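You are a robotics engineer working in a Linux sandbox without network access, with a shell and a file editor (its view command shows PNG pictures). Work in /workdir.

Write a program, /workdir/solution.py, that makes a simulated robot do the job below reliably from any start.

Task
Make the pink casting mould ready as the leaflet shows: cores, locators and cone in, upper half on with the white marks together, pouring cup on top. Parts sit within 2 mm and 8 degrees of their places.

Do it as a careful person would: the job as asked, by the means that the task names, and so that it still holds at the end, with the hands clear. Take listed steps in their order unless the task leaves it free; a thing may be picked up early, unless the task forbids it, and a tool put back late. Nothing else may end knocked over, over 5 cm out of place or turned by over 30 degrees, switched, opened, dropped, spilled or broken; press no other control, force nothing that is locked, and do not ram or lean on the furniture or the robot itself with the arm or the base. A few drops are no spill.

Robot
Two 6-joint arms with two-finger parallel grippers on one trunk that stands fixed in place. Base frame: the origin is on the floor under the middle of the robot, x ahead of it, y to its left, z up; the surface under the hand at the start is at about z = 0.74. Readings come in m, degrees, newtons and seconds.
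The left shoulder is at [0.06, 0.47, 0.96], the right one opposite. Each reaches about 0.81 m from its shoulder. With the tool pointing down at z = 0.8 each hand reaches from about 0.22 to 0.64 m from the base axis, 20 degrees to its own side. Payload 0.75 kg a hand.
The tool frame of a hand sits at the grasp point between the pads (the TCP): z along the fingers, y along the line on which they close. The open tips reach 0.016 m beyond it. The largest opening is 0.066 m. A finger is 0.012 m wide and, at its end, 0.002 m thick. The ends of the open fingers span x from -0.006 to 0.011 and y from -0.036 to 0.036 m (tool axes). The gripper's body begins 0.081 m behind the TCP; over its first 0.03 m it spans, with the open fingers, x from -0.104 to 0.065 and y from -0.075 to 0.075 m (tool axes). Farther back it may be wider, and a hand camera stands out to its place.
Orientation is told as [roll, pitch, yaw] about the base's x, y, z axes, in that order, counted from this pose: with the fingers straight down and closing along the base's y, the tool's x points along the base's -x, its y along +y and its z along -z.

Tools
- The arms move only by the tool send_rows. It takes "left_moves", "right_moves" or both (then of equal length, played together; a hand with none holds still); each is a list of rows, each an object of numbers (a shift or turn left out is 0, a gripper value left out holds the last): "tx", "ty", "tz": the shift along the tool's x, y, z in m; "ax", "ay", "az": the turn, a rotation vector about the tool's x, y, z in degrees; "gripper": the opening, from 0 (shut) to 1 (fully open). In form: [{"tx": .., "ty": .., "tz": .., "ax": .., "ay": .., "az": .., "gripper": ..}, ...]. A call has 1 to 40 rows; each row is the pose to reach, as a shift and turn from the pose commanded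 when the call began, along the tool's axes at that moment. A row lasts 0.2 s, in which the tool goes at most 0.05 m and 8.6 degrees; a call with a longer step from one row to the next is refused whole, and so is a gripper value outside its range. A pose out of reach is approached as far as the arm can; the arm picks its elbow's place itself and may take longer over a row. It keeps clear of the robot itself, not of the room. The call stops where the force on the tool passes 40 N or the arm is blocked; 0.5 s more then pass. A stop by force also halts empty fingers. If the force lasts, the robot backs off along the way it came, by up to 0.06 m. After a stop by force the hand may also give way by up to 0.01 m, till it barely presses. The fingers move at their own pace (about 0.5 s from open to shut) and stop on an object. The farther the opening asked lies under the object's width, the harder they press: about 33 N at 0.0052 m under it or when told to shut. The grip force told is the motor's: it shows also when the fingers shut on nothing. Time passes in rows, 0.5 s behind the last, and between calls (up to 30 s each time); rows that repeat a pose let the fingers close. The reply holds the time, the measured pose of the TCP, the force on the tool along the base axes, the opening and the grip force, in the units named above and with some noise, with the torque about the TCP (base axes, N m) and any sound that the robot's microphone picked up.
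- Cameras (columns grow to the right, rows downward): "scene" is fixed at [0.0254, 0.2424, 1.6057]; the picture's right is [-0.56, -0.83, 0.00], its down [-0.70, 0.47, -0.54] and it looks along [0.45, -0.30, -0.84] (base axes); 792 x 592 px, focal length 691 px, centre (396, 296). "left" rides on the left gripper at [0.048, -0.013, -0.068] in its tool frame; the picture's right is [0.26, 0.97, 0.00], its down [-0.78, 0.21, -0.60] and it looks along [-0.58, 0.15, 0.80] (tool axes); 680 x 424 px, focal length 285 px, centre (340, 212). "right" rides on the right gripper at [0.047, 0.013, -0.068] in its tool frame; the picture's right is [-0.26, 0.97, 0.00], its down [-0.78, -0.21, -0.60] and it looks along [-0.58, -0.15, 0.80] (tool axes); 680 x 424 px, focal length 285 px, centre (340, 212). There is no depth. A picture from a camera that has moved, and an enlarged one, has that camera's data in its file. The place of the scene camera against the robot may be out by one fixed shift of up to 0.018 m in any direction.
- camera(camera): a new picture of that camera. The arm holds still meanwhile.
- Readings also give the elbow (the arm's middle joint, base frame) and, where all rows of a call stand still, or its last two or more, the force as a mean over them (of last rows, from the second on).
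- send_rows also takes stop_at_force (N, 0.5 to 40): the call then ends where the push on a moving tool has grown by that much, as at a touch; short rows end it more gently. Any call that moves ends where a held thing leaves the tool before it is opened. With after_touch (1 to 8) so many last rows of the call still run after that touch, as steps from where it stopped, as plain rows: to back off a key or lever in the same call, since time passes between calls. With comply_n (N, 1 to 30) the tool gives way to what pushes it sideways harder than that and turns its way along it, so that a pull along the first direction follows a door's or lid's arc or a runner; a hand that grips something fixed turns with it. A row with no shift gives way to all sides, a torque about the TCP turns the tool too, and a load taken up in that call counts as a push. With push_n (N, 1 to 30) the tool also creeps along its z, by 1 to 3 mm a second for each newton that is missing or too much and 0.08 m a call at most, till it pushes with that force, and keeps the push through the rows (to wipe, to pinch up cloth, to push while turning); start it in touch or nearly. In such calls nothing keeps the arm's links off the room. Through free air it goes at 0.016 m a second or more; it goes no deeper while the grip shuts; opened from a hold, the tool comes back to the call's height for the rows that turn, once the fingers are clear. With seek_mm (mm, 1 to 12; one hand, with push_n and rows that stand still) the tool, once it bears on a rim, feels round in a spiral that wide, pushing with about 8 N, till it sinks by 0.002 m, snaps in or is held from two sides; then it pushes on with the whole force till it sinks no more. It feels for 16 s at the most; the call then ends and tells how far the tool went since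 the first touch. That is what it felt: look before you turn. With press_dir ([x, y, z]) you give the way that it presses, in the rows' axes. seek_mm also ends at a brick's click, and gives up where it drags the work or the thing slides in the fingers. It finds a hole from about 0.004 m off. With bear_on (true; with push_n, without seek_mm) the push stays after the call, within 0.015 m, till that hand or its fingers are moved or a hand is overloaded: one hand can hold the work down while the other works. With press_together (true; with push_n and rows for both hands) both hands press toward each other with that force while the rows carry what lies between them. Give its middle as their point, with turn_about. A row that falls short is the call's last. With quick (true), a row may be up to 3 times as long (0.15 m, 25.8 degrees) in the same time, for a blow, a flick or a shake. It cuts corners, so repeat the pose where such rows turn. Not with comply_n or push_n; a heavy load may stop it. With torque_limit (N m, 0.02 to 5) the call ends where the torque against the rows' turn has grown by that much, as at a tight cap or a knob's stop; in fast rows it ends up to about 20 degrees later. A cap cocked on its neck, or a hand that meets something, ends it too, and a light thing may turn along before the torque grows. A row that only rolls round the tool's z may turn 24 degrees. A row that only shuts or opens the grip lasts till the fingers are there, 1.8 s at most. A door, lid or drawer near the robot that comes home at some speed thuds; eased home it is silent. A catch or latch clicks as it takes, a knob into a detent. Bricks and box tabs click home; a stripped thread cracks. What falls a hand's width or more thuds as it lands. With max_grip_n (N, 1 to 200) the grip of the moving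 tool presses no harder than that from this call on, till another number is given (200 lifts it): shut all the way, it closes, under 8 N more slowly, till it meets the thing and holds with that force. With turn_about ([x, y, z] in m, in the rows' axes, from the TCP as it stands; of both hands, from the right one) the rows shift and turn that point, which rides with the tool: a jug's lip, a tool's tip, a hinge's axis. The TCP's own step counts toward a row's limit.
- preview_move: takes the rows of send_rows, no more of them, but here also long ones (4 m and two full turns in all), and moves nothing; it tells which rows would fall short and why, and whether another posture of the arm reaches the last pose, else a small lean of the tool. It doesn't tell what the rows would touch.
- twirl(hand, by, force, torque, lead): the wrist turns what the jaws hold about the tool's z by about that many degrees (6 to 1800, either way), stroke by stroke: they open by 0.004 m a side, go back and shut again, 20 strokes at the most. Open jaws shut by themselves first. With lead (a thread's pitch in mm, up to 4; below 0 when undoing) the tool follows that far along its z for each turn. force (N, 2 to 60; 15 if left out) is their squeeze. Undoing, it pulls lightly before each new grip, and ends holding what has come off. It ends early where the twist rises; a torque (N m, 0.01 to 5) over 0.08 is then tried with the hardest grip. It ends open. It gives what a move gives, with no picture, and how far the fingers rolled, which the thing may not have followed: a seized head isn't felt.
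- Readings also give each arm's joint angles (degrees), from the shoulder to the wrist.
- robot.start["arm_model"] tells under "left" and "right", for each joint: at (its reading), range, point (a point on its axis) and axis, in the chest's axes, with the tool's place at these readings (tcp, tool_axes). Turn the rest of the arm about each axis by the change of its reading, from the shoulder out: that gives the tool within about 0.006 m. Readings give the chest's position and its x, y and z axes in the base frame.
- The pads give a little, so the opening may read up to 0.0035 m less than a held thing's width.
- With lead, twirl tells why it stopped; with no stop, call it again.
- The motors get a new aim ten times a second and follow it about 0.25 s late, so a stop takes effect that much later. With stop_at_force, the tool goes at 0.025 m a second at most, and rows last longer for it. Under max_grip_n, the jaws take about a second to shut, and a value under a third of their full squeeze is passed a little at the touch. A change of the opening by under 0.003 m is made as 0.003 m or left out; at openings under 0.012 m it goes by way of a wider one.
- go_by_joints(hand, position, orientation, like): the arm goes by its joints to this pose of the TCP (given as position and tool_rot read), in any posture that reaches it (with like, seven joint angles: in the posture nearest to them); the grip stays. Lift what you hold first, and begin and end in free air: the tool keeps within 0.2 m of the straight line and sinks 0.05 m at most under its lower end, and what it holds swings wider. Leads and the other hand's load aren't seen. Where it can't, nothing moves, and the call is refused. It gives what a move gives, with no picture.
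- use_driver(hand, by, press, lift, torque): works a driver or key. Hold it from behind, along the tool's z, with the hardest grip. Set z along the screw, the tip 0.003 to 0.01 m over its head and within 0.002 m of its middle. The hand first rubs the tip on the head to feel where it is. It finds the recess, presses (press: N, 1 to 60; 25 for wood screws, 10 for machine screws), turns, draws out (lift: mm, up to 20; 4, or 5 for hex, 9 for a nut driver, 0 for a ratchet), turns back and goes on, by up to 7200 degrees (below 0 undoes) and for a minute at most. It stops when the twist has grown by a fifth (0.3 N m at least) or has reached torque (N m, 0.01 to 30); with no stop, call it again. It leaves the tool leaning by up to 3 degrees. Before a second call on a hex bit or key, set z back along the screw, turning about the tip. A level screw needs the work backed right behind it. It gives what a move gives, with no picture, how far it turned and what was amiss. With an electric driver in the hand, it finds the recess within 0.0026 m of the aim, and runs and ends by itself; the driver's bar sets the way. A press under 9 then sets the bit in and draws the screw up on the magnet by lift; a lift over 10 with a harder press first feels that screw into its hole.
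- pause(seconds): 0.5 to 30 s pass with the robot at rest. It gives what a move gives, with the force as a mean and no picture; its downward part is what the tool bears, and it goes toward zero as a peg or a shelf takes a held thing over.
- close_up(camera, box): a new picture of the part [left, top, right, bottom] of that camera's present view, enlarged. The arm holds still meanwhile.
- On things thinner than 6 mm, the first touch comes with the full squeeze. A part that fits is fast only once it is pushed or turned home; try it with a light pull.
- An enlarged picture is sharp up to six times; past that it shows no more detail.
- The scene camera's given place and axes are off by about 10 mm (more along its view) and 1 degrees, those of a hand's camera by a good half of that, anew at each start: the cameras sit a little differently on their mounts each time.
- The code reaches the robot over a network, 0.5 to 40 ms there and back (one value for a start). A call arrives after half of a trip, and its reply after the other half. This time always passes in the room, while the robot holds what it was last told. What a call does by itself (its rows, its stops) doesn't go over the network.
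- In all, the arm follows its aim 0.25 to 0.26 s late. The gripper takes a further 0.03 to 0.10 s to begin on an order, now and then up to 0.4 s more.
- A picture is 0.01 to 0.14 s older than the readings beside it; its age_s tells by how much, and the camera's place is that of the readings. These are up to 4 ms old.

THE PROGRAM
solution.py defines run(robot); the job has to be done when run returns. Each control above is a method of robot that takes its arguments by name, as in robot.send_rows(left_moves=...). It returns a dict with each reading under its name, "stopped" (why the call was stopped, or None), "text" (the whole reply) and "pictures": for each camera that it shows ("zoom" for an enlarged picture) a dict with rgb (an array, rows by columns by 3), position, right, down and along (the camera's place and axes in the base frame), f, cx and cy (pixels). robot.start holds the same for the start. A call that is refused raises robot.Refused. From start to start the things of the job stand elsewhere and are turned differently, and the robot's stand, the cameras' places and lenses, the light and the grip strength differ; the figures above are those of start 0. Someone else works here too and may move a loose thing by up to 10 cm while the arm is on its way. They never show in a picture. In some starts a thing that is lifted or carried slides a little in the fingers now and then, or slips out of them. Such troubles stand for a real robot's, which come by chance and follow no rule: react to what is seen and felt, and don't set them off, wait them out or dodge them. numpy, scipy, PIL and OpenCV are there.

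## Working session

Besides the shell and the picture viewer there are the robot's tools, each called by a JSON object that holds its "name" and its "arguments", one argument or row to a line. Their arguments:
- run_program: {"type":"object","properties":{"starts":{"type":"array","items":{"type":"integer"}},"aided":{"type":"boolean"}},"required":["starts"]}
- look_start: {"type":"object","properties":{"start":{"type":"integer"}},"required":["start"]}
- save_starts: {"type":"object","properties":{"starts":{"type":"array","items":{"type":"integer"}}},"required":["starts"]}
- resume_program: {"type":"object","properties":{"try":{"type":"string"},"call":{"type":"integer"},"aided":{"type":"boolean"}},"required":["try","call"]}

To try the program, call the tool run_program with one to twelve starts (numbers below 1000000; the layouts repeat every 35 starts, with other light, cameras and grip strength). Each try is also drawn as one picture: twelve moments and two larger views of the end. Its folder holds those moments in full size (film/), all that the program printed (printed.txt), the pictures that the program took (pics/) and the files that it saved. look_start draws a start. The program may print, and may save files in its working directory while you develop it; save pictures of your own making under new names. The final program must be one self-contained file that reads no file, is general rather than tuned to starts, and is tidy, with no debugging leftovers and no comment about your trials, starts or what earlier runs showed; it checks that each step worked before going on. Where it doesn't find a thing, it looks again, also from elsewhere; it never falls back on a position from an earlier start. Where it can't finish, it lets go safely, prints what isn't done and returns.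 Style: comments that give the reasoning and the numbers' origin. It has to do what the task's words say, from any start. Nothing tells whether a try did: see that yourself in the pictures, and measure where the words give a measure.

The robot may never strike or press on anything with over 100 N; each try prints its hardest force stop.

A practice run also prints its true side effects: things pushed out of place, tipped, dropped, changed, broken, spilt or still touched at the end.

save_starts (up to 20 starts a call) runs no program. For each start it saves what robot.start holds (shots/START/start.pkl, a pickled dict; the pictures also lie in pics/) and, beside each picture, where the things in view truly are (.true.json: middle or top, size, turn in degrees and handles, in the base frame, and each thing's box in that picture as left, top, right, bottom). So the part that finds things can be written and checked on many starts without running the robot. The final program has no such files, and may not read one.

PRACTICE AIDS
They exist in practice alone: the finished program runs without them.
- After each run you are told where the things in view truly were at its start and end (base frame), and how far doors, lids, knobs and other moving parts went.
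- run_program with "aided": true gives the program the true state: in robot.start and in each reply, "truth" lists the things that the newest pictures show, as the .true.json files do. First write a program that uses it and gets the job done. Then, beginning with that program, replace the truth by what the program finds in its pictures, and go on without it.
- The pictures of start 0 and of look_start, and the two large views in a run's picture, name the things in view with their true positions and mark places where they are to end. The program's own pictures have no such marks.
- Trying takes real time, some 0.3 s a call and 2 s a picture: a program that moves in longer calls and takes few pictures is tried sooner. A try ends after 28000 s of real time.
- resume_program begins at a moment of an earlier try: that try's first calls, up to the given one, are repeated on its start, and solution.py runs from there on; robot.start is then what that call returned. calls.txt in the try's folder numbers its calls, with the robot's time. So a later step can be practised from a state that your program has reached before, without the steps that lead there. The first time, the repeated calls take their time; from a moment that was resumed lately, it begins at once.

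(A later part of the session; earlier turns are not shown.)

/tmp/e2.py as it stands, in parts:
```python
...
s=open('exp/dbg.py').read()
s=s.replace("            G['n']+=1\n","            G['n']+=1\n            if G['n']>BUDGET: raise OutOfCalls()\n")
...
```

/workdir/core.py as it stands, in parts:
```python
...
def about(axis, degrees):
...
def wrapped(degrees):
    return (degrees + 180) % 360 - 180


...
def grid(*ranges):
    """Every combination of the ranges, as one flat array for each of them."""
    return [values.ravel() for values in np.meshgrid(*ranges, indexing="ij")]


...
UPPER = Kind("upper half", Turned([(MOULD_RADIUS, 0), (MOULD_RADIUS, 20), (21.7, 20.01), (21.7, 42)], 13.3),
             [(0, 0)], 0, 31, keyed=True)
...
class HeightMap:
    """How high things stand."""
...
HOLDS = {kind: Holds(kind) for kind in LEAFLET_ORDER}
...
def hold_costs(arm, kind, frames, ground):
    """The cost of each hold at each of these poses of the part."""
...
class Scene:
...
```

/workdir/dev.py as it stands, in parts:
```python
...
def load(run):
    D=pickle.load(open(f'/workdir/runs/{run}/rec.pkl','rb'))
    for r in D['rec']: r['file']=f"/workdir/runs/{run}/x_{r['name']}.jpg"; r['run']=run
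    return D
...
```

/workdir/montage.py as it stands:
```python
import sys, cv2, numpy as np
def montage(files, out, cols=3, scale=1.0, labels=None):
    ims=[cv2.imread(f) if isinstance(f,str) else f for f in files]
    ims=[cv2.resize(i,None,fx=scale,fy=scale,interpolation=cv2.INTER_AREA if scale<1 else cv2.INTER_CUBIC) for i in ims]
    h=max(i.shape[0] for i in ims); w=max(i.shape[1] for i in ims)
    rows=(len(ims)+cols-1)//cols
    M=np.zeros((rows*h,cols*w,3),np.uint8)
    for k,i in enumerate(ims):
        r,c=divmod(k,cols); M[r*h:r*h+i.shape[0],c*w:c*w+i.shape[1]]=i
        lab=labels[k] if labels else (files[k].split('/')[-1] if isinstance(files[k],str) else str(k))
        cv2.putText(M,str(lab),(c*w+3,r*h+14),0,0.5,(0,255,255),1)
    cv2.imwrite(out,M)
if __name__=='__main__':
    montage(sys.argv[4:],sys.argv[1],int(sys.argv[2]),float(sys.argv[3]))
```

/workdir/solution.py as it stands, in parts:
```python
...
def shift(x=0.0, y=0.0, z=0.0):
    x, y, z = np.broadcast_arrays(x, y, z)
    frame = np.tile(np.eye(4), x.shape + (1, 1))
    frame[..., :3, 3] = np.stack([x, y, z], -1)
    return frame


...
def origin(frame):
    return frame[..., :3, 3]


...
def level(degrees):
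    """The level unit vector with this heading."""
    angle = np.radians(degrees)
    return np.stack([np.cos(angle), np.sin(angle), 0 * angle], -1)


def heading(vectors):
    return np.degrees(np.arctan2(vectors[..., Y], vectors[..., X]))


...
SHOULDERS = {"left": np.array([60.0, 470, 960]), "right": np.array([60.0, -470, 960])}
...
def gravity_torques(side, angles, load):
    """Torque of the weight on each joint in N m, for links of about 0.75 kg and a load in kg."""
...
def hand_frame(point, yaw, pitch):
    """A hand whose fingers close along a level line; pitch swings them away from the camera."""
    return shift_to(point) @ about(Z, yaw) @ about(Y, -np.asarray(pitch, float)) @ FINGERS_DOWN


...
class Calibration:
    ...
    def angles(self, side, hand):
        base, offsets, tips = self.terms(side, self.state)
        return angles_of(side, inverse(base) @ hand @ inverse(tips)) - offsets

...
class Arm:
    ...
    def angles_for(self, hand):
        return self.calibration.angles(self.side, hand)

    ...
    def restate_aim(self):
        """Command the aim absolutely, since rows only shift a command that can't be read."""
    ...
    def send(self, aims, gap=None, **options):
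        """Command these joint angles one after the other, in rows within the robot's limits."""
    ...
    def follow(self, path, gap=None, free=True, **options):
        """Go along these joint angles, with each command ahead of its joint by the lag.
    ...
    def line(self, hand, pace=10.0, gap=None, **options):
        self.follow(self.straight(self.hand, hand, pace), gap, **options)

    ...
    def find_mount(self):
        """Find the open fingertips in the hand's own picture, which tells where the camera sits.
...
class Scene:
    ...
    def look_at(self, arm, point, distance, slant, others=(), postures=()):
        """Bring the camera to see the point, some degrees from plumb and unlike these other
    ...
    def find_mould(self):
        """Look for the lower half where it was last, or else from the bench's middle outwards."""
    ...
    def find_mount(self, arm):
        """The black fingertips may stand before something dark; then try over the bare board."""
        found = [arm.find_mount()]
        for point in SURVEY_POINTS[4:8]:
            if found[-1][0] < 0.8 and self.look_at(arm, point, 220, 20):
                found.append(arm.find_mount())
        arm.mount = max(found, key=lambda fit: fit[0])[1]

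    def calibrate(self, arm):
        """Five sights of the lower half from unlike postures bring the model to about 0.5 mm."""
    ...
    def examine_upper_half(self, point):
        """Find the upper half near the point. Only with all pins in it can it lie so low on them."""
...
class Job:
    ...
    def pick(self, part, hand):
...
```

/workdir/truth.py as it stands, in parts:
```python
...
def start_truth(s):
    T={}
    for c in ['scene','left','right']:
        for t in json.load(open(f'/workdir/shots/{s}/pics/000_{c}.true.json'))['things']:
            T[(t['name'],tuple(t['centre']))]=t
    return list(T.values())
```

```bash
cd /workdir && cat build.py && cat > exp/lift.py <<'E'
def run(robot):
    np.set_printoptions(precision=2,suppress=True,linewidth=200)
    job=Job(robot); s=job.scene
    for arm in s.arms: arm.restate_aim()
    arm=s.arms[0]; s.find_mount(arm); s.find_mould()
    s.calibrate(arm)
    s.look_at(arm,np.array([420,-260,770.]),300,0)
    T=robot.camera(camera='scene')['truth']
    p=np.array([t for t in T if t['name']=='upper mould half'][0]['centre'])*1000
    s.examine_upper_half(p)
    part=s.loose[0]
    arm=s.arms[0]; job.arm=arm; job.width=43.4
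    hand=hand_frame(origin(part.frame)+[0,0,28.5],heading(origin(part.frame)-SHOULDERS['right']),0.0)
    job.pick(part,hand)
    print('gap',arm.gap)
    r=robot.close_up(camera='scene',box=[200,150,600,450])
    arm.line(shift(z=110)@arm.hand,10)
    b=heading(origin(arm.hand)-SHOULDERS['right'])*0+50
    for reach in (440,470,500,520,540,560,580):
        h=hand_frame(SHOULDERS['right']*[1,1,0]+reach*level(b)+[0,0,900],b,0.0)
        try:
            arm.follow(np.linspace(arm.angles,arm.angles_for(h),6)[1:])
            a0=arm.angles.copy(); out=[]
            for e in (4,5,6,7):
                aim=arm.aim.copy(); aim[1]=a0[1]-e
                arm.send(np.linspace(arm.aim,aim,4)[1:]); out.append((round(arm.aim[1]-arm.angles[1],2),round(arm.angles[1]-a0[1],2)))
            print(reach,'tq %.1f'%gravity_torques('right',a0,0.6)[1],'clock',arm.reply['clock'],[tuple(map(float,o)) for o in out],arm.reply['right_wrist_force'])
        except Blocked as e:
            print(reach,'blocked',e,arm.reply['text'][:300]); break
E
python build.py exp/lift.py && tail -3 solution.py
```

```text
"""build.py [experiment.py]: joins src/*.py into core.py, and with the job (or an experiment) into solution.py"""
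import sys, glob
files=sorted(glob.glob('/workdir/src/*.py'))
core=''.join(open(f).read() for f in files)
open('/workdir/core.py','w').write(core)
open('/workdir/solution.py','w').write(core+''.join('\n\n'+open(f).read() for f in sys.argv[1:]))
            print(reach,'tq %.1f'%gravity_torques('right',a0,0.6)[1],'clock',arm.reply['clock'],[tuple(map(float,o)) for o in out],arm.reply['right_wrist_force'])
        except Blocked as e:
            print(reach,'blocked',e,arm.reply['text'][:300]); break
```

{"name": "run_program", "arguments": {
  "starts": [18,3,2,12],
  "aided": true
}}

```text
start 18: the program ran to its end; ended at 102 s after 69 calls; force stops 0; side effects: mould up is still touched; picture: runs/014_start18/film.png
truly, at the start (base frame, m): lower mould half middle [0.395, -0.056, 0.762], turned -1.0 degrees; drop core middle [0.332, 0.062, 0.763], turned -80.0 degrees; drop core middle [0.368, 0.109, 0.763], turned -60.0 degrees; drop core middle [0.47, 0.125, 0.763], turned 119.0 degrees; drop core middle [0.276, -0.085, 0.751], turned -123.0 degrees; round core middle [0.33, 0.109, 0.763], turned -90.0 degrees; round core middle [0.383, 0.243, 0.763], turned -91.0 degrees; round core middle [0.417, 0.208, 0.763], turned -164.0 degrees; round core middle [0.434, 0.062, 0.763], turned -90.0 degrees; domed locator middle [0.529, 0.142, 0.762], turned -46.0 degrees; domed locator middle [0.382, 0.062, 0.762], turned -90.0 degrees; domed locator middle [0.55, -0.004, 0.75], turned 14.0 degrees; spreader cone middle [0.527, -0.135, 0.764], turned -28.0 degrees; upper mould half middle [0.425, -0.286, 0.773], turned -179.0 degrees; pouring cup middle [0.52, 0.202, 0.775], turned 90.0 degrees; mould board middle [0.41, -0.073, 0.753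], turned -90.0 degrees
truly, at the end (base frame, m): lower mould half middle [0.395, -0.056, 0.762], turned -1.0 degrees; drop core middle [0.332, 0.062, 0.763], turned -80.0 degrees; drop core middle [0.368, 0.109, 0.763], turned -60.0 degrees; drop core middle [0.47, 0.125, 0.763], turned 119.0 degrees; drop core middle [0.276, -0.085, 0.751], turned -123.0 degrees; round core middle [0.33, 0.109, 0.763], turned -90.0 degrees; round core middle [0.383, 0.243, 0.763], turned -91.0 degrees; round core middle [0.417, 0.208, 0.763], turned -164.0 degrees; round core middle [0.434, 0.062, 0.763], turned -90.0 degrees; domed locator middle [0.529, 0.142, 0.762], turned -46.0 degrees; domed locator middle [0.382, 0.062, 0.762], turned -90.0 degrees; domed locator middle [0.55, -0.004, 0.75], turned 14.0 degrees; spreader cone middle [0.527, -0.135, 0.764], turned -28.0 degrees; upper mould half middle [0.43, -0.027, 0.903], turned -156.0 degrees; pouring cup middle [0.52, 0.202, 0.775], turned 90.0 degrees; mould board middle [0.41, -0.073, 0.753], turned -90.0 degrees
gap 43.5
440 tq 8.7 clock 64.8 [(-3.43, -0.57), (-3.33, -1.67), (-3.2, -2.8), (-3.45, -3.55)] [1.4, 1.0, -8.1]
470 tq 9.4 clock 71.0 [(-3.57, -0.43), (-3.56, -1.44), (-3.47, -2.53), (-3.65, -3.35)] [0.3, 1.0, -8.9]
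500 tq 10.0 clock 77.2 [(-3.67, -0.33), (-3.58, -1.42), (-3.53, -2.47), (-3.68, -3.32)] [1.9, 2.4, -6.7]
520 tq 10.5 clock 83.4 [(-3.8, -0.2), (-3.65, -1.35), (-3.85, -2.15), (-3.9, -3.1)] [1.9, 2.1, -6.9]
540 tq 11.0 clock 89.6 [(-4.16, 0.16), (-3.82, -1.18), (-3.99, -2.01), (-4.0, -3.0)] [4.5, 4.1, -6.3]
560 tq 11.5 clock 95.8 [(-4.15, 0.15), (-4.97, -0.03), (-5.95, -0.05), (-6.91, -0.09)] [8.0, 9.7, -8.0]
580 tq 12.0 clock 102.2 [(-4.3, 0.3), (-5.19, 0.19), (-6.15, 0.15), (-7.02, 0.02)] [6.4, 7.3, -9.1]

start 3: the program ran to its end; ended at 101 s after 70 calls; force stops 0; side effects: mould up is still touched; picture: runs/014_start3/film.png
truly, at the start (base frame, m): lower mould half middle [0.41, 0.027, 0.762], turned -90.0 degrees; drop core middle [0.332, 0.162, 0.763], turned -80.0 degrees; drop core middle [0.551, 0.195, 0.751], turned -134.0 degrees; drop core middle [0.3, 0.233, 0.763], turned 149.0 degrees; drop core middle [0.272, 0.061, 0.751], turned -101.0 degrees; round core middle [0.539, 0.033, 0.751], turned 124.0 degrees; round core middle [0.417, 0.327, 0.763], turned 98.0 degrees; round core middle [0.51, 0.253, 0.763], turned -97.0 degrees; round core middle [0.434, 0.162, 0.763], turned -90.0 degrees; domed locator middle [0.472, 0.217, 0.762], turned 143.0 degrees; domed locator middle [0.382, 0.162, 0.762], turned -90.0 degrees; domed locator middle [0.509, -0.089, 0.762], turned 100.0 degrees; spreader cone middle [0.543, -0.005, 0.752], turned 173.0 degrees; upper mould half middle [0.378, -0.193, 0.773], turned 9.0 degrees; pouring cup middle [0.304, 0.316, 0.775], turned -111.0 degrees; mould board middle [0.41, 0.027, 0.753], turned -90.0 degrees
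truly, at the end (base frame, m): lower mould half middle [0.41, 0.027, 0.762], turned -90.0 degrees; drop core middle [0.332, 0.162, 0.763], turned -80.0 degrees; drop core middle [0.551, 0.195, 0.751], turned -134.0 degrees; drop core middle [0.3, 0.233, 0.763], turned 149.0 degrees; drop core middle [0.272, 0.061, 0.751], turned -101.0 degrees; round core middle [0.539, 0.033, 0.751], turned 124.0 degrees; round core middle [0.417, 0.327, 0.763], turned 98.0 degrees; round core middle [0.51, 0.253, 0.763], turned -97.0 degrees; round core middle [0.434, 0.162, 0.763], turned -90.0 degrees; domed locator middle [0.472, 0.217, 0.762], turned 143.0 degrees; domed locator middle [0.382, 0.162, 0.762], turned -90.0 degrees; domed locator middle [0.509, -0.089, 0.762], turned 100.0 degrees; spreader cone middle [0.543, -0.005, 0.752], turned 173.0 degrees; upper mould half middle [0.433, -0.022, 0.906], turned 18.0 degrees; pouring cup middle [0.304, 0.316, 0.775], turned -111.0 degrees; mould board middle [0.41, 0.027, 0.753], turned -90.0 degrees
gap 43.0
440 tq 8.7 clock 63.2 [(-3.24, -0.76), (-3.15, -1.85), (-3.42, -2.58), (-3.42, -3.58)] [1.9, 1.1, -7.0]
470 tq 9.4 clock 69.5 [(-3.71, -0.29), (-3.47, -1.53), (-3.62, -2.38), (-3.63, -3.37)] [1.4, 3.1, -7.7]
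500 tq 10.1 clock 75.7 [(-3.79, -0.21), (-3.82, -1.18), (-3.97, -2.03), (-3.97, -3.03)] [1.1, 0.9, -7.9]
520 tq 10.6 clock 82.2 [(-4.1, 0.1), (-4.15, -0.85), (-3.83, -2.17), (-3.87, -3.13)] [4.2, 5.5, -5.7]
540 tq 11.0 clock 88.4 [(-3.93, -0.07), (-4.01, -0.99), (-4.14, -1.86), (-3.9, -3.1)] [5.0, 5.6, -4.9]
560 tq 11.5 clock 94.6 [(-4.05, 0.05), (-5.02, 0.02), (-5.9, -0.1), (-6.92, -0.08)] [13.8, 14.5, -7.6]
580 tq 12.0 clock 101.1 [(-3.88, -0.12), (-4.64, -0.36), (-5.78, -0.22), (-6.67, -0.33)] [13.4, 16.3, -6.5]

start 2: the program ran to its end; ended at 101 s after 70 calls; force stops 0; side effects: mould up is still touched; picture: runs/014_start2/film.png
truly, at the start (base frame, m): lower mould half middle [0.41, -0.073, 0.762], turned -90.0 degrees; drop core middle [0.331, 0.075, 0.763], turned -133.0 degrees; drop core middle [0.267, -0.084, 0.749], turned -89.0 degrees; drop core middle [0.41, 0.125, 0.763], turned -25.0 degrees; drop core middle [0.265, 0.035, 0.749], turned -92.0 degrees; round core middle [0.454, 0.104, 0.763], turned -131.0 degrees; round core middle [0.526, 0.202, 0.763], turned -110.0 degrees; round core middle [0.293, 0.184, 0.763], turned -124.0 degrees; round core middle [0.454, 0.054, 0.763], turned 50.0 degrees; domed locator middle [0.281, 0.128, 0.75], turned -147.0 degrees; domed locator middle [0.382, 0.062, 0.762], turned -90.0 degrees; domed locator middle [0.523, -0.104, 0.762], turned -52.0 degrees; spreader cone middle [0.545, 0.062, 0.757], turned -93.0 degrees; upper mould half middle [0.41, -0.298, 0.773], turned -55.0 degrees; pouring cup middle [0.453, 0.19, 0.775], turned 114.0 degrees; mould board middle [0.41, -0.073, 0.753], turned -90.0 degrees
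truly, at the end (base frame, m): lower mould half middle [0.41, -0.073, 0.762], turned -90.0 degrees; drop core middle [0.331, 0.075, 0.763], turned -133.0 degrees; drop core middle [0.267, -0.084, 0.749], turned -89.0 degrees; drop core middle [0.41, 0.125, 0.763], turned -25.0 degrees; drop core middle [0.265, 0.035, 0.749], turned -92.0 degrees; round core middle [0.454, 0.104, 0.763], turned -131.0 degrees; round core middle [0.526, 0.202, 0.763], turned -110.0 degrees; round core middle [0.293, 0.184, 0.763], turned -124.0 degrees; round core middle [0.454, 0.054, 0.763], turned 50.0 degrees; domed locator middle [0.281, 0.128, 0.75], turned -147.0 degrees; domed locator middle [0.382, 0.062, 0.762], turned -90.0 degrees; domed locator middle [0.523, -0.104, 0.762], turned -52.0 degrees; spreader cone middle [0.545, 0.061, 0.757], turned -94.0 degrees; upper mould half middle [0.43, -0.024, 0.904], turned -31.0 degrees; pouring cup middle [0.453, 0.19, 0.775], turned 114.0 degrees; mould board middle [0.41, -0.073, 0.753], turned -90.0 degrees
gap 43.2
440 tq 8.7 clock 63.3 [(-3.24, -0.76), (-3.51, -1.49), (-3.22, -2.78), (-3.34, -3.66)] [0.8, 1.5, -8.0]
470 tq 9.4 clock 69.6 [(-3.76, -0.24), (-3.62, -1.38), (-3.63, -2.37), (-3.57, -3.43)] [1.5, 1.5, -7.7]
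500 tq 10.1 clock 75.7 [(-3.66, -0.34), (-3.87, -1.13), (-3.75, -2.25), (-3.78, -3.22)] [2.2, 2.7, -6.8]
520 tq 10.6 clock 81.9 [(-3.88, -0.12), (-4.05, -0.95), (-3.87, -2.13), (-3.96, -3.04)] [0.2, 0.8, -8.4]
540 tq 11.0 clock 88.3 [(-3.77, -0.23), (-3.94, -1.06), (-4.19, -1.81), (-3.97, -3.03)] [4.1, 4.9, -7.2]
560 tq 11.5 clock 94.5 [(-4.12, 0.12), (-4.99, -0.01), (-5.97, -0.03), (-6.9, -0.1)] [11.5, 13.4, -6.7]
580 tq 12.0 clock 101.0 [(-4.17, 0.17), (-5.09, 0.09), (-6.26, 0.26), (-6.67, -0.33)] [6.5, 8.3, -8.1]

start 12: the program ran to its end; ended at 100 s after 70 calls; force stops 0; side effects: mould up is still touched; picture: runs/014_start12/film.png
truly, at the start (base frame, m): lower mould half middle [0.451, -0.03, 0.762], turned -90.0 degrees; drop core middle [0.375, 0.106, 0.763], turned -80.0 degrees; drop core middle [0.566, 0.126, 0.763], turned -138.0 degrees; drop core middle [0.461, 0.206, 0.763], turned 74.0 degrees; drop core middle [0.517, 0.098, 0.763], turned 9.0 degrees; round core middle [0.559, 0.093, 0.763], turned 35.0 degrees; round core middle [0.56, 0.188, 0.763], turned -91.0 degrees; round core middle [0.4, 0.245, 0.763], turned -160.0 degrees; round core middle [0.476, 0.105, 0.763], turned -90.0 degrees; domed locator middle [0.516, 0.206, 0.762], turned 37.0 degrees; domed locator middle [0.43, 0.117, 0.762], turned 89.0 degrees; domed locator middle [0.57, 0.059, 0.762], turned -123.0 degrees; spreader cone middle [0.528, 0.151, 0.764], turned -90.0 degrees; upper mould half middle [0.449, -0.255, 0.773], turned -55.0 degrees; pouring cup middle [0.57, 0.236, 0.775], turned -2.0 degrees; mould board middle [0.451, -0.03, 0.753], turned -90.0 degrees
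truly, at the end (base frame, m): lower mould half middle [0.451, -0.03, 0.762], turned -90.0 degrees; drop core middle [0.375, 0.106, 0.763], turned -80.0 degrees; drop core middle [0.566, 0.126, 0.763], turned -138.0 degrees; drop core middle [0.461, 0.206, 0.763], turned 74.0 degrees; drop core middle [0.517, 0.098, 0.763], turned 9.0 degrees; round core middle [0.559, 0.093, 0.763], turned 35.0 degrees; round core middle [0.56, 0.188, 0.763], turned -91.0 degrees; round core middle [0.4, 0.245, 0.763], turned -160.0 degrees; round core middle [0.476, 0.105, 0.763], turned -90.0 degrees; domed locator middle [0.516, 0.206, 0.762], turned 37.0 degrees; domed locator middle [0.43, 0.117, 0.762], turned 89.0 degrees; domed locator middle [0.57, 0.059, 0.762], turned -123.0 degrees; spreader cone middle [0.528, 0.151, 0.764], turned -90.0 degrees; upper mould half middle [0.433, -0.021, 0.911], turned -34.0 degrees; pouring cup middle [0.57, 0.236, 0.775], turned -2.0 degrees; mould board middle [0.451, -0.03, 0.753], turned -90.0 degrees
gap 43.5
440 tq 8.8 clock 62.1 [(-3.41, -0.59), (-3.48, -1.52), (-3.35, -2.65), (-3.23, -3.77)] [4.5, 4.3, -6.1]
470 tq 9.4 clock 68.3 [(-3.74, -0.26), (-3.84, -1.16), (-3.39, -2.61), (-3.53, -3.47)] [1.9, 3.2, -6.8]
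500 tq 10.1 clock 74.5 [(-3.63, -0.37), (-3.91, -1.09), (-3.83, -2.17), (-3.84, -3.16)] [3.1, 3.4, -6.6]
520 tq 10.6 clock 80.7 [(-3.64, -0.36), (-3.8, -1.2), (-3.89, -2.11), (-3.92, -3.08)] [3.5, 3.5, -6.7]
540 tq 11.0 clock 87.0 [(-3.86, -0.14), (-3.95, -1.05), (-4.03, -1.97), (-4.3, -2.7)] [0.5, 0.6, -8.5]
560 tq 11.5 clock 93.2 [(-4.05, 0.05), (-4.66, -0.34), (-5.72, -0.28), (-6.64, -0.36)] [9.2, 10.5, -7.6]
580 tq 12.0 clock 100.2 [(-4.04, 0.04), (-5.08, 0.08), (-6.04, 0.04), (-7.33, 0.33)] [10.8, 13.4, -7.0]
```

```bash
cd /workdir && cat t3.py | head -60; cat truth.py | head -40; grep -h -E "PICK upper|INSERT upper" -A0 runs/013_start*/log.txt; for s in 3 5 8 12 23 31; do grep -v TEXT runs/013_start$s/log.txt | sed -n '/INSERT upper/,/PICK pouring/p' | grep -E "learn|swing|down|upper  |held" | tail -9; echo; done | cut -c1-200
```

```text
"""offline planner test on recorded benches with random part poses"""
from dev import *
import sys
class R: pass
rng=np.random.default_rng(1)
for run in RUNS[:int(sys.argv[1])]:
    D,cal,V=final_views(run,'sm'); r=R(); r.start=pickle.load(open('shots/0/start.pkl','rb'))
    S=Scene(r); S.calibration.state=cal.state; S.mould_found=True; S.bench.take_in(V,cal.mould())
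    off=origin(cal.mould())-np.array([t for t in D['things'] if t['name']=='lower mould half'][0]['centre'])*1000; off[2]=0
    KN={'drop core':DROP,'round core':ROUND,'domed locator':LOCATOR,'spreader cone':CONE,'upper mould half':UPPER,'pouring cup':CUP}
    for t in D['things']:
        if t['name'] not in KN: continue
        k=KN[t['name']]; c=np.array(t['centre'])*1000+off
        if any(length((p.middle-c)[:2])<5 for p in S.loose): continue
        z=752 if abs(c[0]-origin(S.bench.board)[0])<120 else 740
        rest=min(k.rests,key=lambda r:abs(r[0]-t['tilt'])+rng.uniform()*.1)
        if k is DROP and rng.uniform()<.3: rest=k.rests[rng.integers(1,9)]
        S.loose.append(Part(k,k.resting(np.r_[c[:2],z],t['yaw']-90. if rest[0]==0 else rng.uniform(0,360),*rest)))
    out=[]
    for kind in LEAFLET_ORDER:
        for part in S.lying_about(kind)[:len(kind.seats)]:
            s=kind.name[:2]+':'
            for step in range(5):
                t0=time.time(); seats=[S.mould@x for x in S.empty_seats(kind)]
                spots=[] if kind is UPPER else S.bench.free_spots(S.ground())
                plan=plan_transfer(S.arms,kind,part.frame,seats,spots,S.ground(part))
                if not plan: s+=' NOPLAN %.0f %s'%(lean(part.frame),part.middle); break
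                arm,hand,w,f,targets,left=plan; S.loose.remove(part); held=inverse(hand)@f
                put=plan_put(arm,kind,held,targets,left,S.ground())
                if put is None: s+=' NOPUT'; break
                s+='%s%.0f/%.0f'%(arm.side[0],180-lean(hand),180-lean(put[1]@inverse(held)))+('(%.0f,%.1fs)'%(lean(f),time.time()-t0) if put[0]>=len(seats) else '')+('y%.0f'%heading(-inverse(held)[:3,0]) if kind is UPPER else '')
                if put[0]<len(seats): S.seated.append(Part(kind,inverse(S.mould)@put[1])); break
                part=Part(kind,put[1]); S.loose.append(part)
            out.append(s)
    print(run,' '.join(out),flush=True)
import json
def start_truth(s):
    T={}
    for c in ['scene','left','right']:
        for t in json.load(open(f'/workdir/shots/{s}/pics/000_{c}.true.json'))['things']:
            T[(t['name'],tuple(t['centre']))]=t
    return list(T.values())
 640 PICK upper half [ 448. -260.  773.] lean 0 right tilt 5 camup roll -0 width 43.4 
--
 651 INSERT upper half [0. 0. 0.] tilt 5 camup
--
 597 PICK upper half [ 429. -285.  773.] lean 0 right tilt 0 camdown roll -0 width 43.4 
--
 604 INSERT upper half [0. 0. 0.] tilt 0 camup
--
 614 INSERT upper half [0. 0. 0.] tilt 5 camdown
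--
 624 INSERT upper half [0. 0. 0.] tilt 11 camdown
--
 544 PICK upper half [ 411. -300.  773.] lean 0 right tilt 0 camdown roll -0 width 43.4 
--
 553 INSERT upper half [0. 0. 0.] tilt 0 camup
--
 564 INSERT upper half [0. 0. 0.] tilt 6 camdown
--
 517 PICK upper half [ 414. -300.  773.] lean 0 right tilt 0 camup roll -0 width 43.4 
--
 525 INSERT upper half [0. 0. 0.] tilt 0 camdown
--
 563 PICK upper half [ 378. -192.  773.] lean 0 right tilt 10 camup roll -0 width 43.4 
--
 572 INSERT upper half [0. 0. 0.] tilt 10 camup
--
 581 PICK upper half [ 398. -162.  773.] lean 0 right tilt 10 camup roll -0 width 43.4 
--
 590 INSERT upper half [0. 0. 0.] tilt 11 camup
--
 592 PICK upper half [ 464. -267.  773.] lean 0 right tilt 0 camdown roll 0 width 43.4 
--
 603 INSERT upper half [0. 0. 0.] tilt 1 camup
--
 525 PICK upper half [ 331. -258.  773.] lean 0 right tilt 0 camup roll -0 width 43.4 
--
 535 INSERT upper half [0. 0. 0.] tilt 1 camup
--
 656 PICK upper half [ 406. -296.  773.] lean 0 right tilt 0 camdown roll -0 width 43.4 
--
 665 INSERT upper half [0. 0. 0.] tilt 1 camup
--
 760 PICK upper half [ 381. -300.  773.] lean 0 right tilt 0 camdown roll -0 width 43.4 
--
 767 INSERT upper half [0. 0. 0.] tilt 0 camup
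 573 STOPPED send_rows stopped in row 20 (right hand): the held thing left the tool; the commanded pose is now the measured one
 574 STOPPED send_rows stopped in row 2 (right hand): the held thing left the tool; the commanded pose is now the measured one
 590   held 0.73 0.73 0.73 [-0.1  0.1 -0.1 -0.  -0.7  0.5] gap 43.2 TRUE [-0.2  0.1  0.5] t1
 594   learn right [ 0.3 -0.7 -0.1  0.1  0.1  0. ] True
 597   held 0.72 0.72 0.72 [0.  0.  0.1 0.1 0.  0.1] gap 43.2 TRUE [-0.3 -0.2  0.6] t0
 603   swing from [ 0.9 -0.5  3.2] calls 5
 604   held 0.71 0.71 0.71 [-0.1  0.1 -0.1  0.1 -0.2  0.1] gap 43.2 TRUE [-1.2 -0.3  0.1] t0
 604   down True [ 0.3 -0.2 -0.2] [ 0.2 -0.3 -0.2 -0.1  0.3 -0.1] [-1.1, -2.0, 2.3] TRUE [-1.2 -0.3  0.1] t0

 539   learn right [ 0.3  0.1  0.5  0.2 -0.  -0. ] True
 542   held 0.82 0.82 0.82 [-0.1  0.1 -0.1  0.1 -0.   0. ] gap 43.6 TRUE [-0.5 -0.6 -0. ] t1
 548   swing from [-0.6  0.2  2.7] calls 5
 549   held 0.82 0.83 0.83 [-0. -0.  0.  0.  0. -0.] gap 43.6 TRUE [-0.2 -0.3 -0.1] t0
 549   down True [-0.2 -0.5  0.1] [-0.2 -0.5  0.1  0.1  0.1  0.1] [-2.6, -3.0, -1.5] TRUE [-0.2 -0.3 -0.1] t0
 557 PICK pouring cup [438. 209. 775.] lean 0 left tilt 10 camdown roll -0 width 52.0 

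 760   learn right [ 0.  -0.1 -0.1 -0.1 -0.   0. ] True
 760 PICK upper half [ 381. -300.  773.] lean 0 right tilt 0 camdown roll -0 width 43.4 
 767   held 0.71 0.71 0.71 [-0.1  0.1  0.2 -0.2 -0.3 -0. ] gap 43.2 TRUE [-4.5  0.6  0.3] t0
 769   learn right [-0.1  0.6 -0.8  0.4  0.1 -0.2] True
 772   held 0.69 0.69 0.68 [-0.1  0.1 -0.1  0.1  0.   0. ] gap 43.2 TRUE [-2.4  0.8 -1.5] t1
 775   swing from [0.3 0.9 5. ] calls 3
 776   held 0.70 0.70 0.70 [-0.   0.   0.  -0.  -0.1 -0. ] gap 43.2 TRUE [-2.4  0.8 -0.5] t0
 776   down True [ 0.2 -1.1  0.5] [ 0.1 -1.1  0.5  0.1  0.3 -0.2] [0.3, -2.2, 8.6] TRUE [-2.4  0.8 -0.5] t0
 784 PICK pouring cup [439. 210. 775.] lean 0 left tilt 20 camdown roll -0 width 52.0 

 656   learn right [-0.4  1.1  0.4  0.3  0.1  0.8] True
 659   held 0.79 0.79 0.78 [-0.1  0.2  0.1  0.2  0.   0.1] gap 43.5 TRUE [0.7 0.4 1.2] t0
 665   swing from [1.9 1.8 4.8] calls 5
 666   held 0.78 0.78 0.78 [-0.1  0.  -0.   0.  -0.3 -0.2] gap 43.5 TRUE [0.8 1.2 1.2] t0
 666   down True [-0.9 -0.4 -0.2] [-1.1 -0.5 -0.2 -0.3  0.4  0.5] [-0.3, -2.4, 0.5] TRUE [0.8 1.2 1.2] t0
 674 PICK pouring cup [574. 230. 775.] lean 0 left tilt 20 camdown roll -0 width 52.0 

 525 INSERT upper half [0. 0. 0.] tilt 0 camdown
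 529   learn right [0.3 0.  0.3 0.  0.1 0.1] True
 532   held 0.69 0.68 0.69 [ 0.1 -0.1  0.  -0.  -0.   0. ] gap 43.2 TRUE [-0.1  0.6  0.7] t0
 537   swing from [0.7 0.5 3.8] calls 5
 538   held 0.69 0.69 0.69 [-0.1  0.   0.   0.1 -0.3  0. ] gap 43.2 TRUE [-0.4  0.1  0.1] t0
 538   down True [-0.1 -1.1 -0.1] [-0.2 -1.  -0.1  0.2  0.2  0.4] [-4.9, -5.2, -2.2] TRUE [-0.4  0.1  0.1] t0
 546 PICK pouring cup [480. 205. 775.] lean 0 left tilt 20 camdown roll 0 width 52.0 

 605   learn right [ 1.3 -0.4 -0.2  0.1  0.   0. ] True
 608   held 0.75 0.76 0.75 [ 0.  -0.   0.1 -0.  -0.1 -0. ] gap 43.0 TRUE [0.1 0.4 0.6] t0
 613   swing from [0.4 0.7 5.3] calls 4
 614   held 0.78 0.78 0.78 [-0.1 -0.  -0.1  0.  -0.1 -0. ] gap 43.0 TRUE [0.  0.3 0.6] t1
 614   down True [ 0.1 -1.5  0.4] [ 0.  -1.4  0.4 -0.3  0.1 -0. ] [0.3, -3.2, 0.5] TRUE [0.  0.3 0.6] t1
 622 PICK pouring cup [577. 267. 759.] lean 67 left tilt 2 camdown roll 0 width 52.0 
```

```bash
cd /workdir && cat > /tmp/a.py <<'E'
from dev import *
from truth import *
class R: pass
r=R(); r.start=pickle.load(open('shots/0/start.pkl','rb')); S=Scene(r)
G=HeightMap(np.full((800,500),752.))
H=HOLDS[UPPER]; yaws,pitches=grid(np.arange(0,360,10.0),np.arange(-180,180,5.0))
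for s in range(35):
    T=start_truth(s)
    try: lo=[t for t in T if t['name']=='lower mould half'][0]; up=[t for t in T if t['name']=='upper mould half'][0]
    except IndexError: print(s,'not in view'); continue
    seat=shift(*(np.array(lo['centre'][:2])*1000),772)@about(Z,lo['yaw']-90.); st=shift(*(np.array(up['centre'][:2])*1000),752)@about(Z,up['yaw']-90.)
    out='%2d lo %s up %s dyaw %4.0f'%(s,origin(seat)[:2].round(),origin(st)[:2].round(),wrapped(lo['yaw']-up['yaw']))
    for arm in S.arms:
        c=hold_costs(arm,UPPER,np.array([st,seat]),G)
        tq=gravity_torques(arm.side,arm.angles_for(np.array([st,seat])[:,None]@H.hands),0.6)[...,1]
        ok=np.isfinite(c[1]); d=ok&np.isfinite(c[0])&(tq[0]<10.6)
        out+=' | %s any %s'%(arm.side[0],'%.1f p%.0f'%(tq[1][ok].min(),pitches[ok][tq[1][ok].argmin()]) if ok.any() else '-')
        if d.any():
            tot=np.where(d,c.sum(0),np.inf); b=tot.argmin(); tot2=tot+((tq[1]-10.3).clip(0)/0.5)**2; b2=tot2.argmin()
            out+=' now %.1f p%.0f; best %.1f p%.0f y%.0f c%.1f'%(tq[1][b],pitches[b],tq[1][b2],pitches[b2],wrapped(yaws[b2]),tot2[b2])
    print(out)
E
./py /tmp/a.py
```

```text
 0 lo [460. -73.] up [ 515. -301.] dyaw -106 | r any 10.0 p-40 now 11.6 p0; best 10.4 p-25 y30 c1.1 | l any 12.2 p-40
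 1 lo [460. -73.] up [ 460. -298.] dyaw  -35 | r any 10.0 p-40 now 11.5 p0; best 10.4 p-25 y30 c1.1 | l any 12.2 p-40
 2 lo [410. -73.] up [ 410. -298.] dyaw  -35 | r any 9.3 p-40 now 10.8 p0; best 10.4 p-10 y20 c0.2 | l any 11.6 p-40
 3 lo [410.  27.] up [ 378. -193.] dyaw  -99 | r any 10.9 p-40 now 12.1 p-10; best 11.0 p-40 y30 c4.6 | l any 10.0 p-40
 4 lo [410.  27.] up [ 393. -214.] dyaw  -84 | r any 10.9 p-40 now 12.1 p-10; best 11.0 p-40 y30 c4.6 | l any 10.0 p-40
 5 lo [410. -23.] up [ 333. -259.] dyaw -170 | r any 10.1 p-40 now 11.6 p0; best 10.6 p-25 y30 c1.3 | l any 10.8 p-40
 6 lo [410. -23.] up [ 478. -232.] dyaw   -2 | r any 10.1 p-40 now 11.7 p0; best 10.7 p-25 y20 c2.1 | l any 10.8 p-40
 7 lo [460. -73.] up [ 440. -302.] dyaw  -14 | r any 10.0 p-40 now 11.6 p0; best 10.6 p-20 y30 c1.3 | l any 12.2 p-40
 8 lo [410. -73.] up [ 410. -298.] dyaw  -35 | r any 9.3 p-40 now 10.8 p0; best 10.4 p-10 y20 c0.2 | l any 11.6 p-40
 9 lo [460. -73.] up [ 504. -298.] dyaw -111 | r any 10.0 p-40 now 11.6 p0; best 10.4 p-25 y30 c1.1 | l any 12.2 p-40
10 lo [410. -23.] up [ 436. -255.] dyaw -169 | r any 10.1 p-40 now 11.6 p0; best 10.6 p-25 y30 c1.3 | l any 10.8 p-40
11 lo [460. -73.] up [ 534. -314.] dyaw -180 | r any 10.0 p-40 now 11.6 p0; best 11.3 p-5 y20 c4.2 | l any 12.2 p-40
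12 lo [451. -30.] up [ 449. -255.] dyaw  -35 | r any 10.5 p-40 now 11.9 p-5; best 10.7 p-35 y30 c2.6 | l any 11.4 p-40
13 lo [381. -63.] up [ 410. -298.] dyaw   60 | r any 9.1 p-40 now 10.6 p0; best 10.3 p-10 y10 c0.2 | l any 11.1 p-40
14 lo [460. -73.] up [ 427. -296.] dyaw  -11 | r any 10.0 p-40 now 11.6 p0; best 10.6 p-20 y30 c1.4 | l any 12.2 p-40
15 lo [410. -23.] up [ 320. -258.] dyaw  175 | r any 10.1 p-40 now 11.6 p0; best 10.6 p-25 y30 c1.3 | l any 10.8 p-40
16 lo [510. -73.] up [ 511. -326.] dyaw -180 | r any 10.7 p-40 now 11.9 p-10; best 11.7 p-15 y20 c7.8 | l any 12.9 p-40
17 lo [460. -73.] up [ 466. -273.] dyaw   90 | r any 10.0 p-40 now 11.6 p0; best 10.4 p-25 y30 c1.1 | l any 12.2 p-40
18 lo [395. -56.] up [ 425. -286.] dyaw  178 | r any 9.4 p-40 now 10.9 p0; best 10.5 p-10 y-10 c0.3 | l any 11.2 p-40
19 lo [460. -73.] up [ 514. -287.] dyaw   10 | r any 10.0 p-40 now 11.6 p0; best 10.5 p-25 y20 c1.4 | l any 12.2 p-40
20 lo [460. -23.] up [ 486. -271.] dyaw -179 | r any 10.7 p-40 now 11.9 p-10; best 11.6 p-15 y30 c7.7 | l any 11.4 p-40
21 lo [410. -73.] up [ 410. -298.] dyaw  -35 | r any 9.3 p-40 now 10.8 p0; best 10.4 p-10 y20 c0.2 | l any 11.6 p-40
22 lo [460. -73.] up [ 422. -307.] dyaw -100 | r any 10.0 p-40 now 11.6 p0; best 10.4 p-25 y30 c1.1 | l any 12.2 p-40
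23 lo [418. -63.] up [ 418. -300.] dyaw -122 | r any 9.5 p-40 now 11.2 p0; best 10.5 p15 y-30 c1.3 | l any 11.6 p-40
24 lo [460. -73.] up [ 521. -297.] dyaw  -80 | r any 10.0 p-40 now 11.6 p0; best 10.4 p-25 y30 c1.1 | l any 12.2 p-40
25 lo [410. -73.] up [ 445. -285.] dyaw -100 | r any 9.3 p-40 now 10.8 p0; best 10.4 p-10 y20 c0.2 | l any 11.6 p-40
26 lo [410. -73.] up [ 410. -298.] dyaw  -35 | r any 9.3 p-40 now 10.8 p0; best 10.4 p-10 y20 c0.2 | l any 11.6 p-40
27 lo [410. -23.] up [ 445. -251.] dyaw  164 | r any 10.1 p-40 now 11.6 p0; best 10.6 p-25 y30 c1.3 | l any 10.8 p-40
28 lo [458. -75.] up [ 511. -301.] dyaw -174 | r any 9.9 p-40 now 11.5 p0; best 11.0 p-10 y20 c2.4 | l any 12.2 p-40
29 lo [410. -73.] up [ 410. -298.] dyaw  -35 | r any 9.3 p-40 now 10.8 p0; best 10.4 p-10 y20 c0.2 | l any 11.6 p-40
30 lo [410. -23.] up [ 410. -248.] dyaw  -35 | r any 10.1 p-40 now 11.7 p0; best 10.6 p-25 y30 c1.4 | l any 10.8 p-40
31 lo [324. -16.] up [ 461. -264.] dyaw   -2 | r any 9.2 p-40 now 10.7 p0; best 10.4 p-10 y10 c0.4 | l any 9.8 p-40
32 lo [460. -73.] up [ 509. -322.] dyaw    2 | r any 10.0 p-40 now 11.6 p0; best 10.4 p-25 y30 c1.4 | l any 12.2 p-40
33 lo [460. -23.] up [ 493. -262.] dyaw  175 | r any 10.7 p-40 now 11.9 p-10; best 11.4 p-25 y80 c8.6 | l any 11.4 p-40
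34 lo [410. -23.] up [ 455. -228.] dyaw   91 | r any 10.1 p-40 now 11.6 p0; best 10.6 p-25 y30 c1.3 | l any 10.8 p-40
```

```bash
cd /workdir && grep -v TEXT runs/013_start7/log.txt | grep -v -E "learn|settle" | cut -c1-170 | tail -75
```

```text
  77   recognise drop core [ 587. -127.  751.] lean 1 0.75 TRUE [ 2.3 -0.6  0. ] t0
  77 examine [584. -96. 762.]
  82   recognise locator [588. -91. 750.] lean 4 0.73 TRUE [-0.1  0.5  0. ] t0
  82 examine [412.  78. 762.]
  88   recognise locator [412.  79. 762.] lean 1 0.87 TRUE [-1.4 -0.5 -0.5] t0
  88 examine [412. 206. 762.]
  93   recognise locator [411. 207. 763.] lean 0 0.90 TRUE [-2.1 -0.2 -0.6] t0
  93 examine [316. 154. 762.]
  98   recognise round core [312. 153. 747.] lean 89 0.67 TRUE [-1.9 -1.2 -0.3] t90
  98 examine [320. 106. 762.]
 102   recognise drop core [320. 106. 751.] lean 1 0.64 TRUE [-2.9  0.4 -0.5] t0
 102 examine [378.  60. 762.]
 106   recognise drop core [376.  61. 763.] lean 1 0.71 TRUE [ 0.5 -0.5 -0.1] t0
 106 examine [318.  -8. 762.]
 111   recognise cone [318.  -7. 752.] lean 0 0.79 TRUE [-0.6 -1.2 -0.2] t0
 111 examine [478. 238. 762.]
 115   recognise round core [478. 239. 764.] lean 1 0.76 TRUE [-2.7 -0.1 -0.7] t0
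 115 examine [522. 198. 762.]
 120   recognise pouring cup [527. 205. 776.] lean 1 0.62 TRUE [-2.6  0.4 -1. ] t0
 120 examine [584. 250. 762.]
 124   recognise drop core [589. 251. 748.] lean 90 0.57 TRUE [-4.2  1.5  0.4] t90
 124 examine [444. 102. 762.]
 128   recognise round core [445. 101. 763.] lean 0 0.76 TRUE [-1.9 -0.3 -0.4] t0
 128 examine [480.  56. 762.]
 133   recognise round core [480.  60. 763.] lean 0 0.68 TRUE [-1.2  0.4 -0.5] t0
 133 missing {}
 133 PICK cone [318.  -7. 752.] lean 0 right tilt 0 camup roll 0 width 25.9 
 138   confirm cone 0.90 True [-0.8 -0.7  0.2  0.   0.   0. ] TRUE [ 0.2 -0.6 -0.2] t0
 142   gap 24.7
 143   held 0.96 0.96 0.96 [ 0.2  0.1 -0.8 -0.1 -0.   0. ] gap 24.7 TRUE [ 0.1 -0.1 -0.8] t1
 143 INSERT cone [ 0.  0. -6.] tilt 0 camup
 147   held 0.90 0.90 0.90 [-0.   0.   0.   0.  -0.1 -0. ] gap 24.7 TRUE [-0.1 -0.1 -0.9] t0
 150   swing from [1.7 1.6 7.8] calls 1
 151   held 0.88 0.88 0.88 [ 0.   0.  -0.1  0.1  0.2  0. ] gap 24.7 TRUE [-0.2 -0.2 -0.2] t1
 151   down False [1.1 1.  4.7] [ 1.2  0.9  4.9  0.2 -0.4  0. ] [-0.7, 0.2, 10.9] TRUE [-0.2 -0.2 -0.2] t1
 153   held 0.90 0.91 0.91 [ 0.  -0.  -0.1  0.1  0.1 -0. ] gap 24.7 TRUE [ 0.2 -0.3  0. ] t1
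 159   swing from [3.1 1.6 5.9] calls 5
 160   held 0.97 0.97 0.98 [ 0.   0.  -0.1 -0.  -0.2  0. ] gap 24.7 TRUE [ 0.1  0.3 -0.3] t0
 160   down True [ 0.  -0.1  0.5] [-0.  -0.1  0.5  0.2  0.1  0.1] [5.4, 5.4, -1.5] TRUE [ 0.1  0.3 -0.3] t0
 164   seated cone True 1.00 1.00 0.1 1.7 TRUE [ 0.  -0.1  0. ] t0
 164 PICK drop core [ 587. -127.  751.] lean 0 right tilt 20 camdown roll -0 width 12.7 
 167   confirm drop core 0.74 True [-0.6  0.1  0.2  0.   0.   0.7] TRUE [ 2.9 -0.7 -0.2] t0
 171   gap 11.799999999999999
 172   held 0.86 0.86 0.83 [-0.2  0.2  0.6  0.1  0.3  0.7] gap 11.8 TRUE [ 2.1 -0.3 -0.1] t0
 172 INSERT drop core [ 36.8  36.8 -10. ] tilt 20 camdown
 176   held 0.68 0.66 0.69 [ 0.2  0.  -0.3  0.   0.3  0.1] gap 11.8 TRUE [1.8 1.7 0.2] t1
 182   swing from [2.3 0.7 7.3] calls 5
 183   held 0.88 0.88 0.29 [ 0.  -0.2 -0.4  0.4  3.6  0.4] gap 11.8 TRUE [0.8 0.6 0.4] t3
 183   down False [2.1 2.2 7.2] [ 1.8  1.4  7.6 -2.4  1.4 -0.4] [-3.1, -4.4, 14.1] TRUE [0.8 0.6 0.4] t3
 185   held 0.71 0.70 0.71 [ 0.5  0.1 -1.  -0.3 -0.2 -0.2] gap 11.8 TRUE [ 1.8  1.5 -0.1] t1
 189   swing from [1.  0.2 5.7] calls 3
 190   held 0.87 0.86 0.85 [-0.3 -0.1  0.4  0.2 -0.2  0.5] gap 11.8 TRUE [1.9 1.5 0.1] t0
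 190   down True [-0.3 -0.3  0.3] [-0.   0.  -0.   0.2 -0.1 -0.3] [-2.4, -2.8, 1.9] TRUE [1.9 1.5 0.1] t0
 194   seated drop core True 0.55 0.55 0.1 1.2 TRUE [2.  1.5 0. ] t0
 194 PICK drop core [376.  61. 763.] lean 0 left tilt 15 camup roll 0 width 12.7 
 198   confirm drop core 0.68 True [-0.5  0.6  0.1 -0.   0.  -1. ] TRUE [ 1.  -1.1 -0.1] t0
 203   gap 11.799999999999999
 204   held 0.75 0.75 0.74 [ 0.1 -0.2 -0.3  0.4 -0.3  0.2] gap 11.8 TRUE [ 1.1 -1.   0.2] t0
 204 INSERT drop core [ 36.8 -36.8 -10. ] tilt 15 camup
 208   held 0.64 0.63 0.32 [ 0.1 -0.1 -0.3  0.4 -0.4 -0.3] gap 11.8 TRUE [ 1.6 -2.8 -0.8] t1
 212   swing from [-0.  -0.3  4.2] calls 3
 213   held 0.69 0.69 0.30 [-0.6 -0.1  0.1 -0.2 -2.5  1.4] gap 11.8 TRUE [ 1.7 -2.7 -0.6] t1
 213   down True [0.2 0.3 0.8] [-0.6  1.   0.6  1.8  2.2 -1.2] [0.8, -1.0, 3.9] TRUE [ 1.7 -2.7 -0.6] t1
 217   seated drop core True 0.69 0.68 0.2 2.1 TRUE [ 1.6 -2.   0. ] t0
 217 PICK drop core [320. 106. 751.] lean 0 right tilt 20 camup roll -0 width 12.7 
 223   confirm drop core 0.71 True [-1.7 -0.5  0.3 -0.   0.  -2.5] TRUE [-1.2  0.9 -0.3] t0
 227   gap 11.799999999999999
 228   held 0.75 0.76 0.71 [ 0.4  0.  -0.1 -1.   0.1  3.3] gap 11.8 TRUE [-1.4  1.5 -0. ] t1
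 228 INSERT drop core [-36.8  36.8 -10. ] tilt 20 camup
 232   held 0.69 0.66 0.56 [ 0.2 -0.  -0.3 -0.1  0.1  0.3] gap 11.8 TRUE [-2.4  1.   0.2] t0
 239   swing from [2.3 0.4 6.8] calls 5
 240   held 0.73 0.73 0.68 [-1.3 -0.1  0.8  0.5 -4.1 -0.8] gap 11.8 TRUE [-2.2  1.5  0.8] t0
 240   down True [0.1 0.1 0.7] [ 0.5 -1.6 -0.5 -4.  -1.2  0.9] [1.6, 1.4, 2.3] TRUE [-2.2  1.5  0.8] t0
 244   seated drop core True 0.61 0.62 0.1 3.1 TRUE [-1.9  0.6  0. ] t0
 245 END 636s cpu 22s pics 87 c2 d2 d1 d1
```

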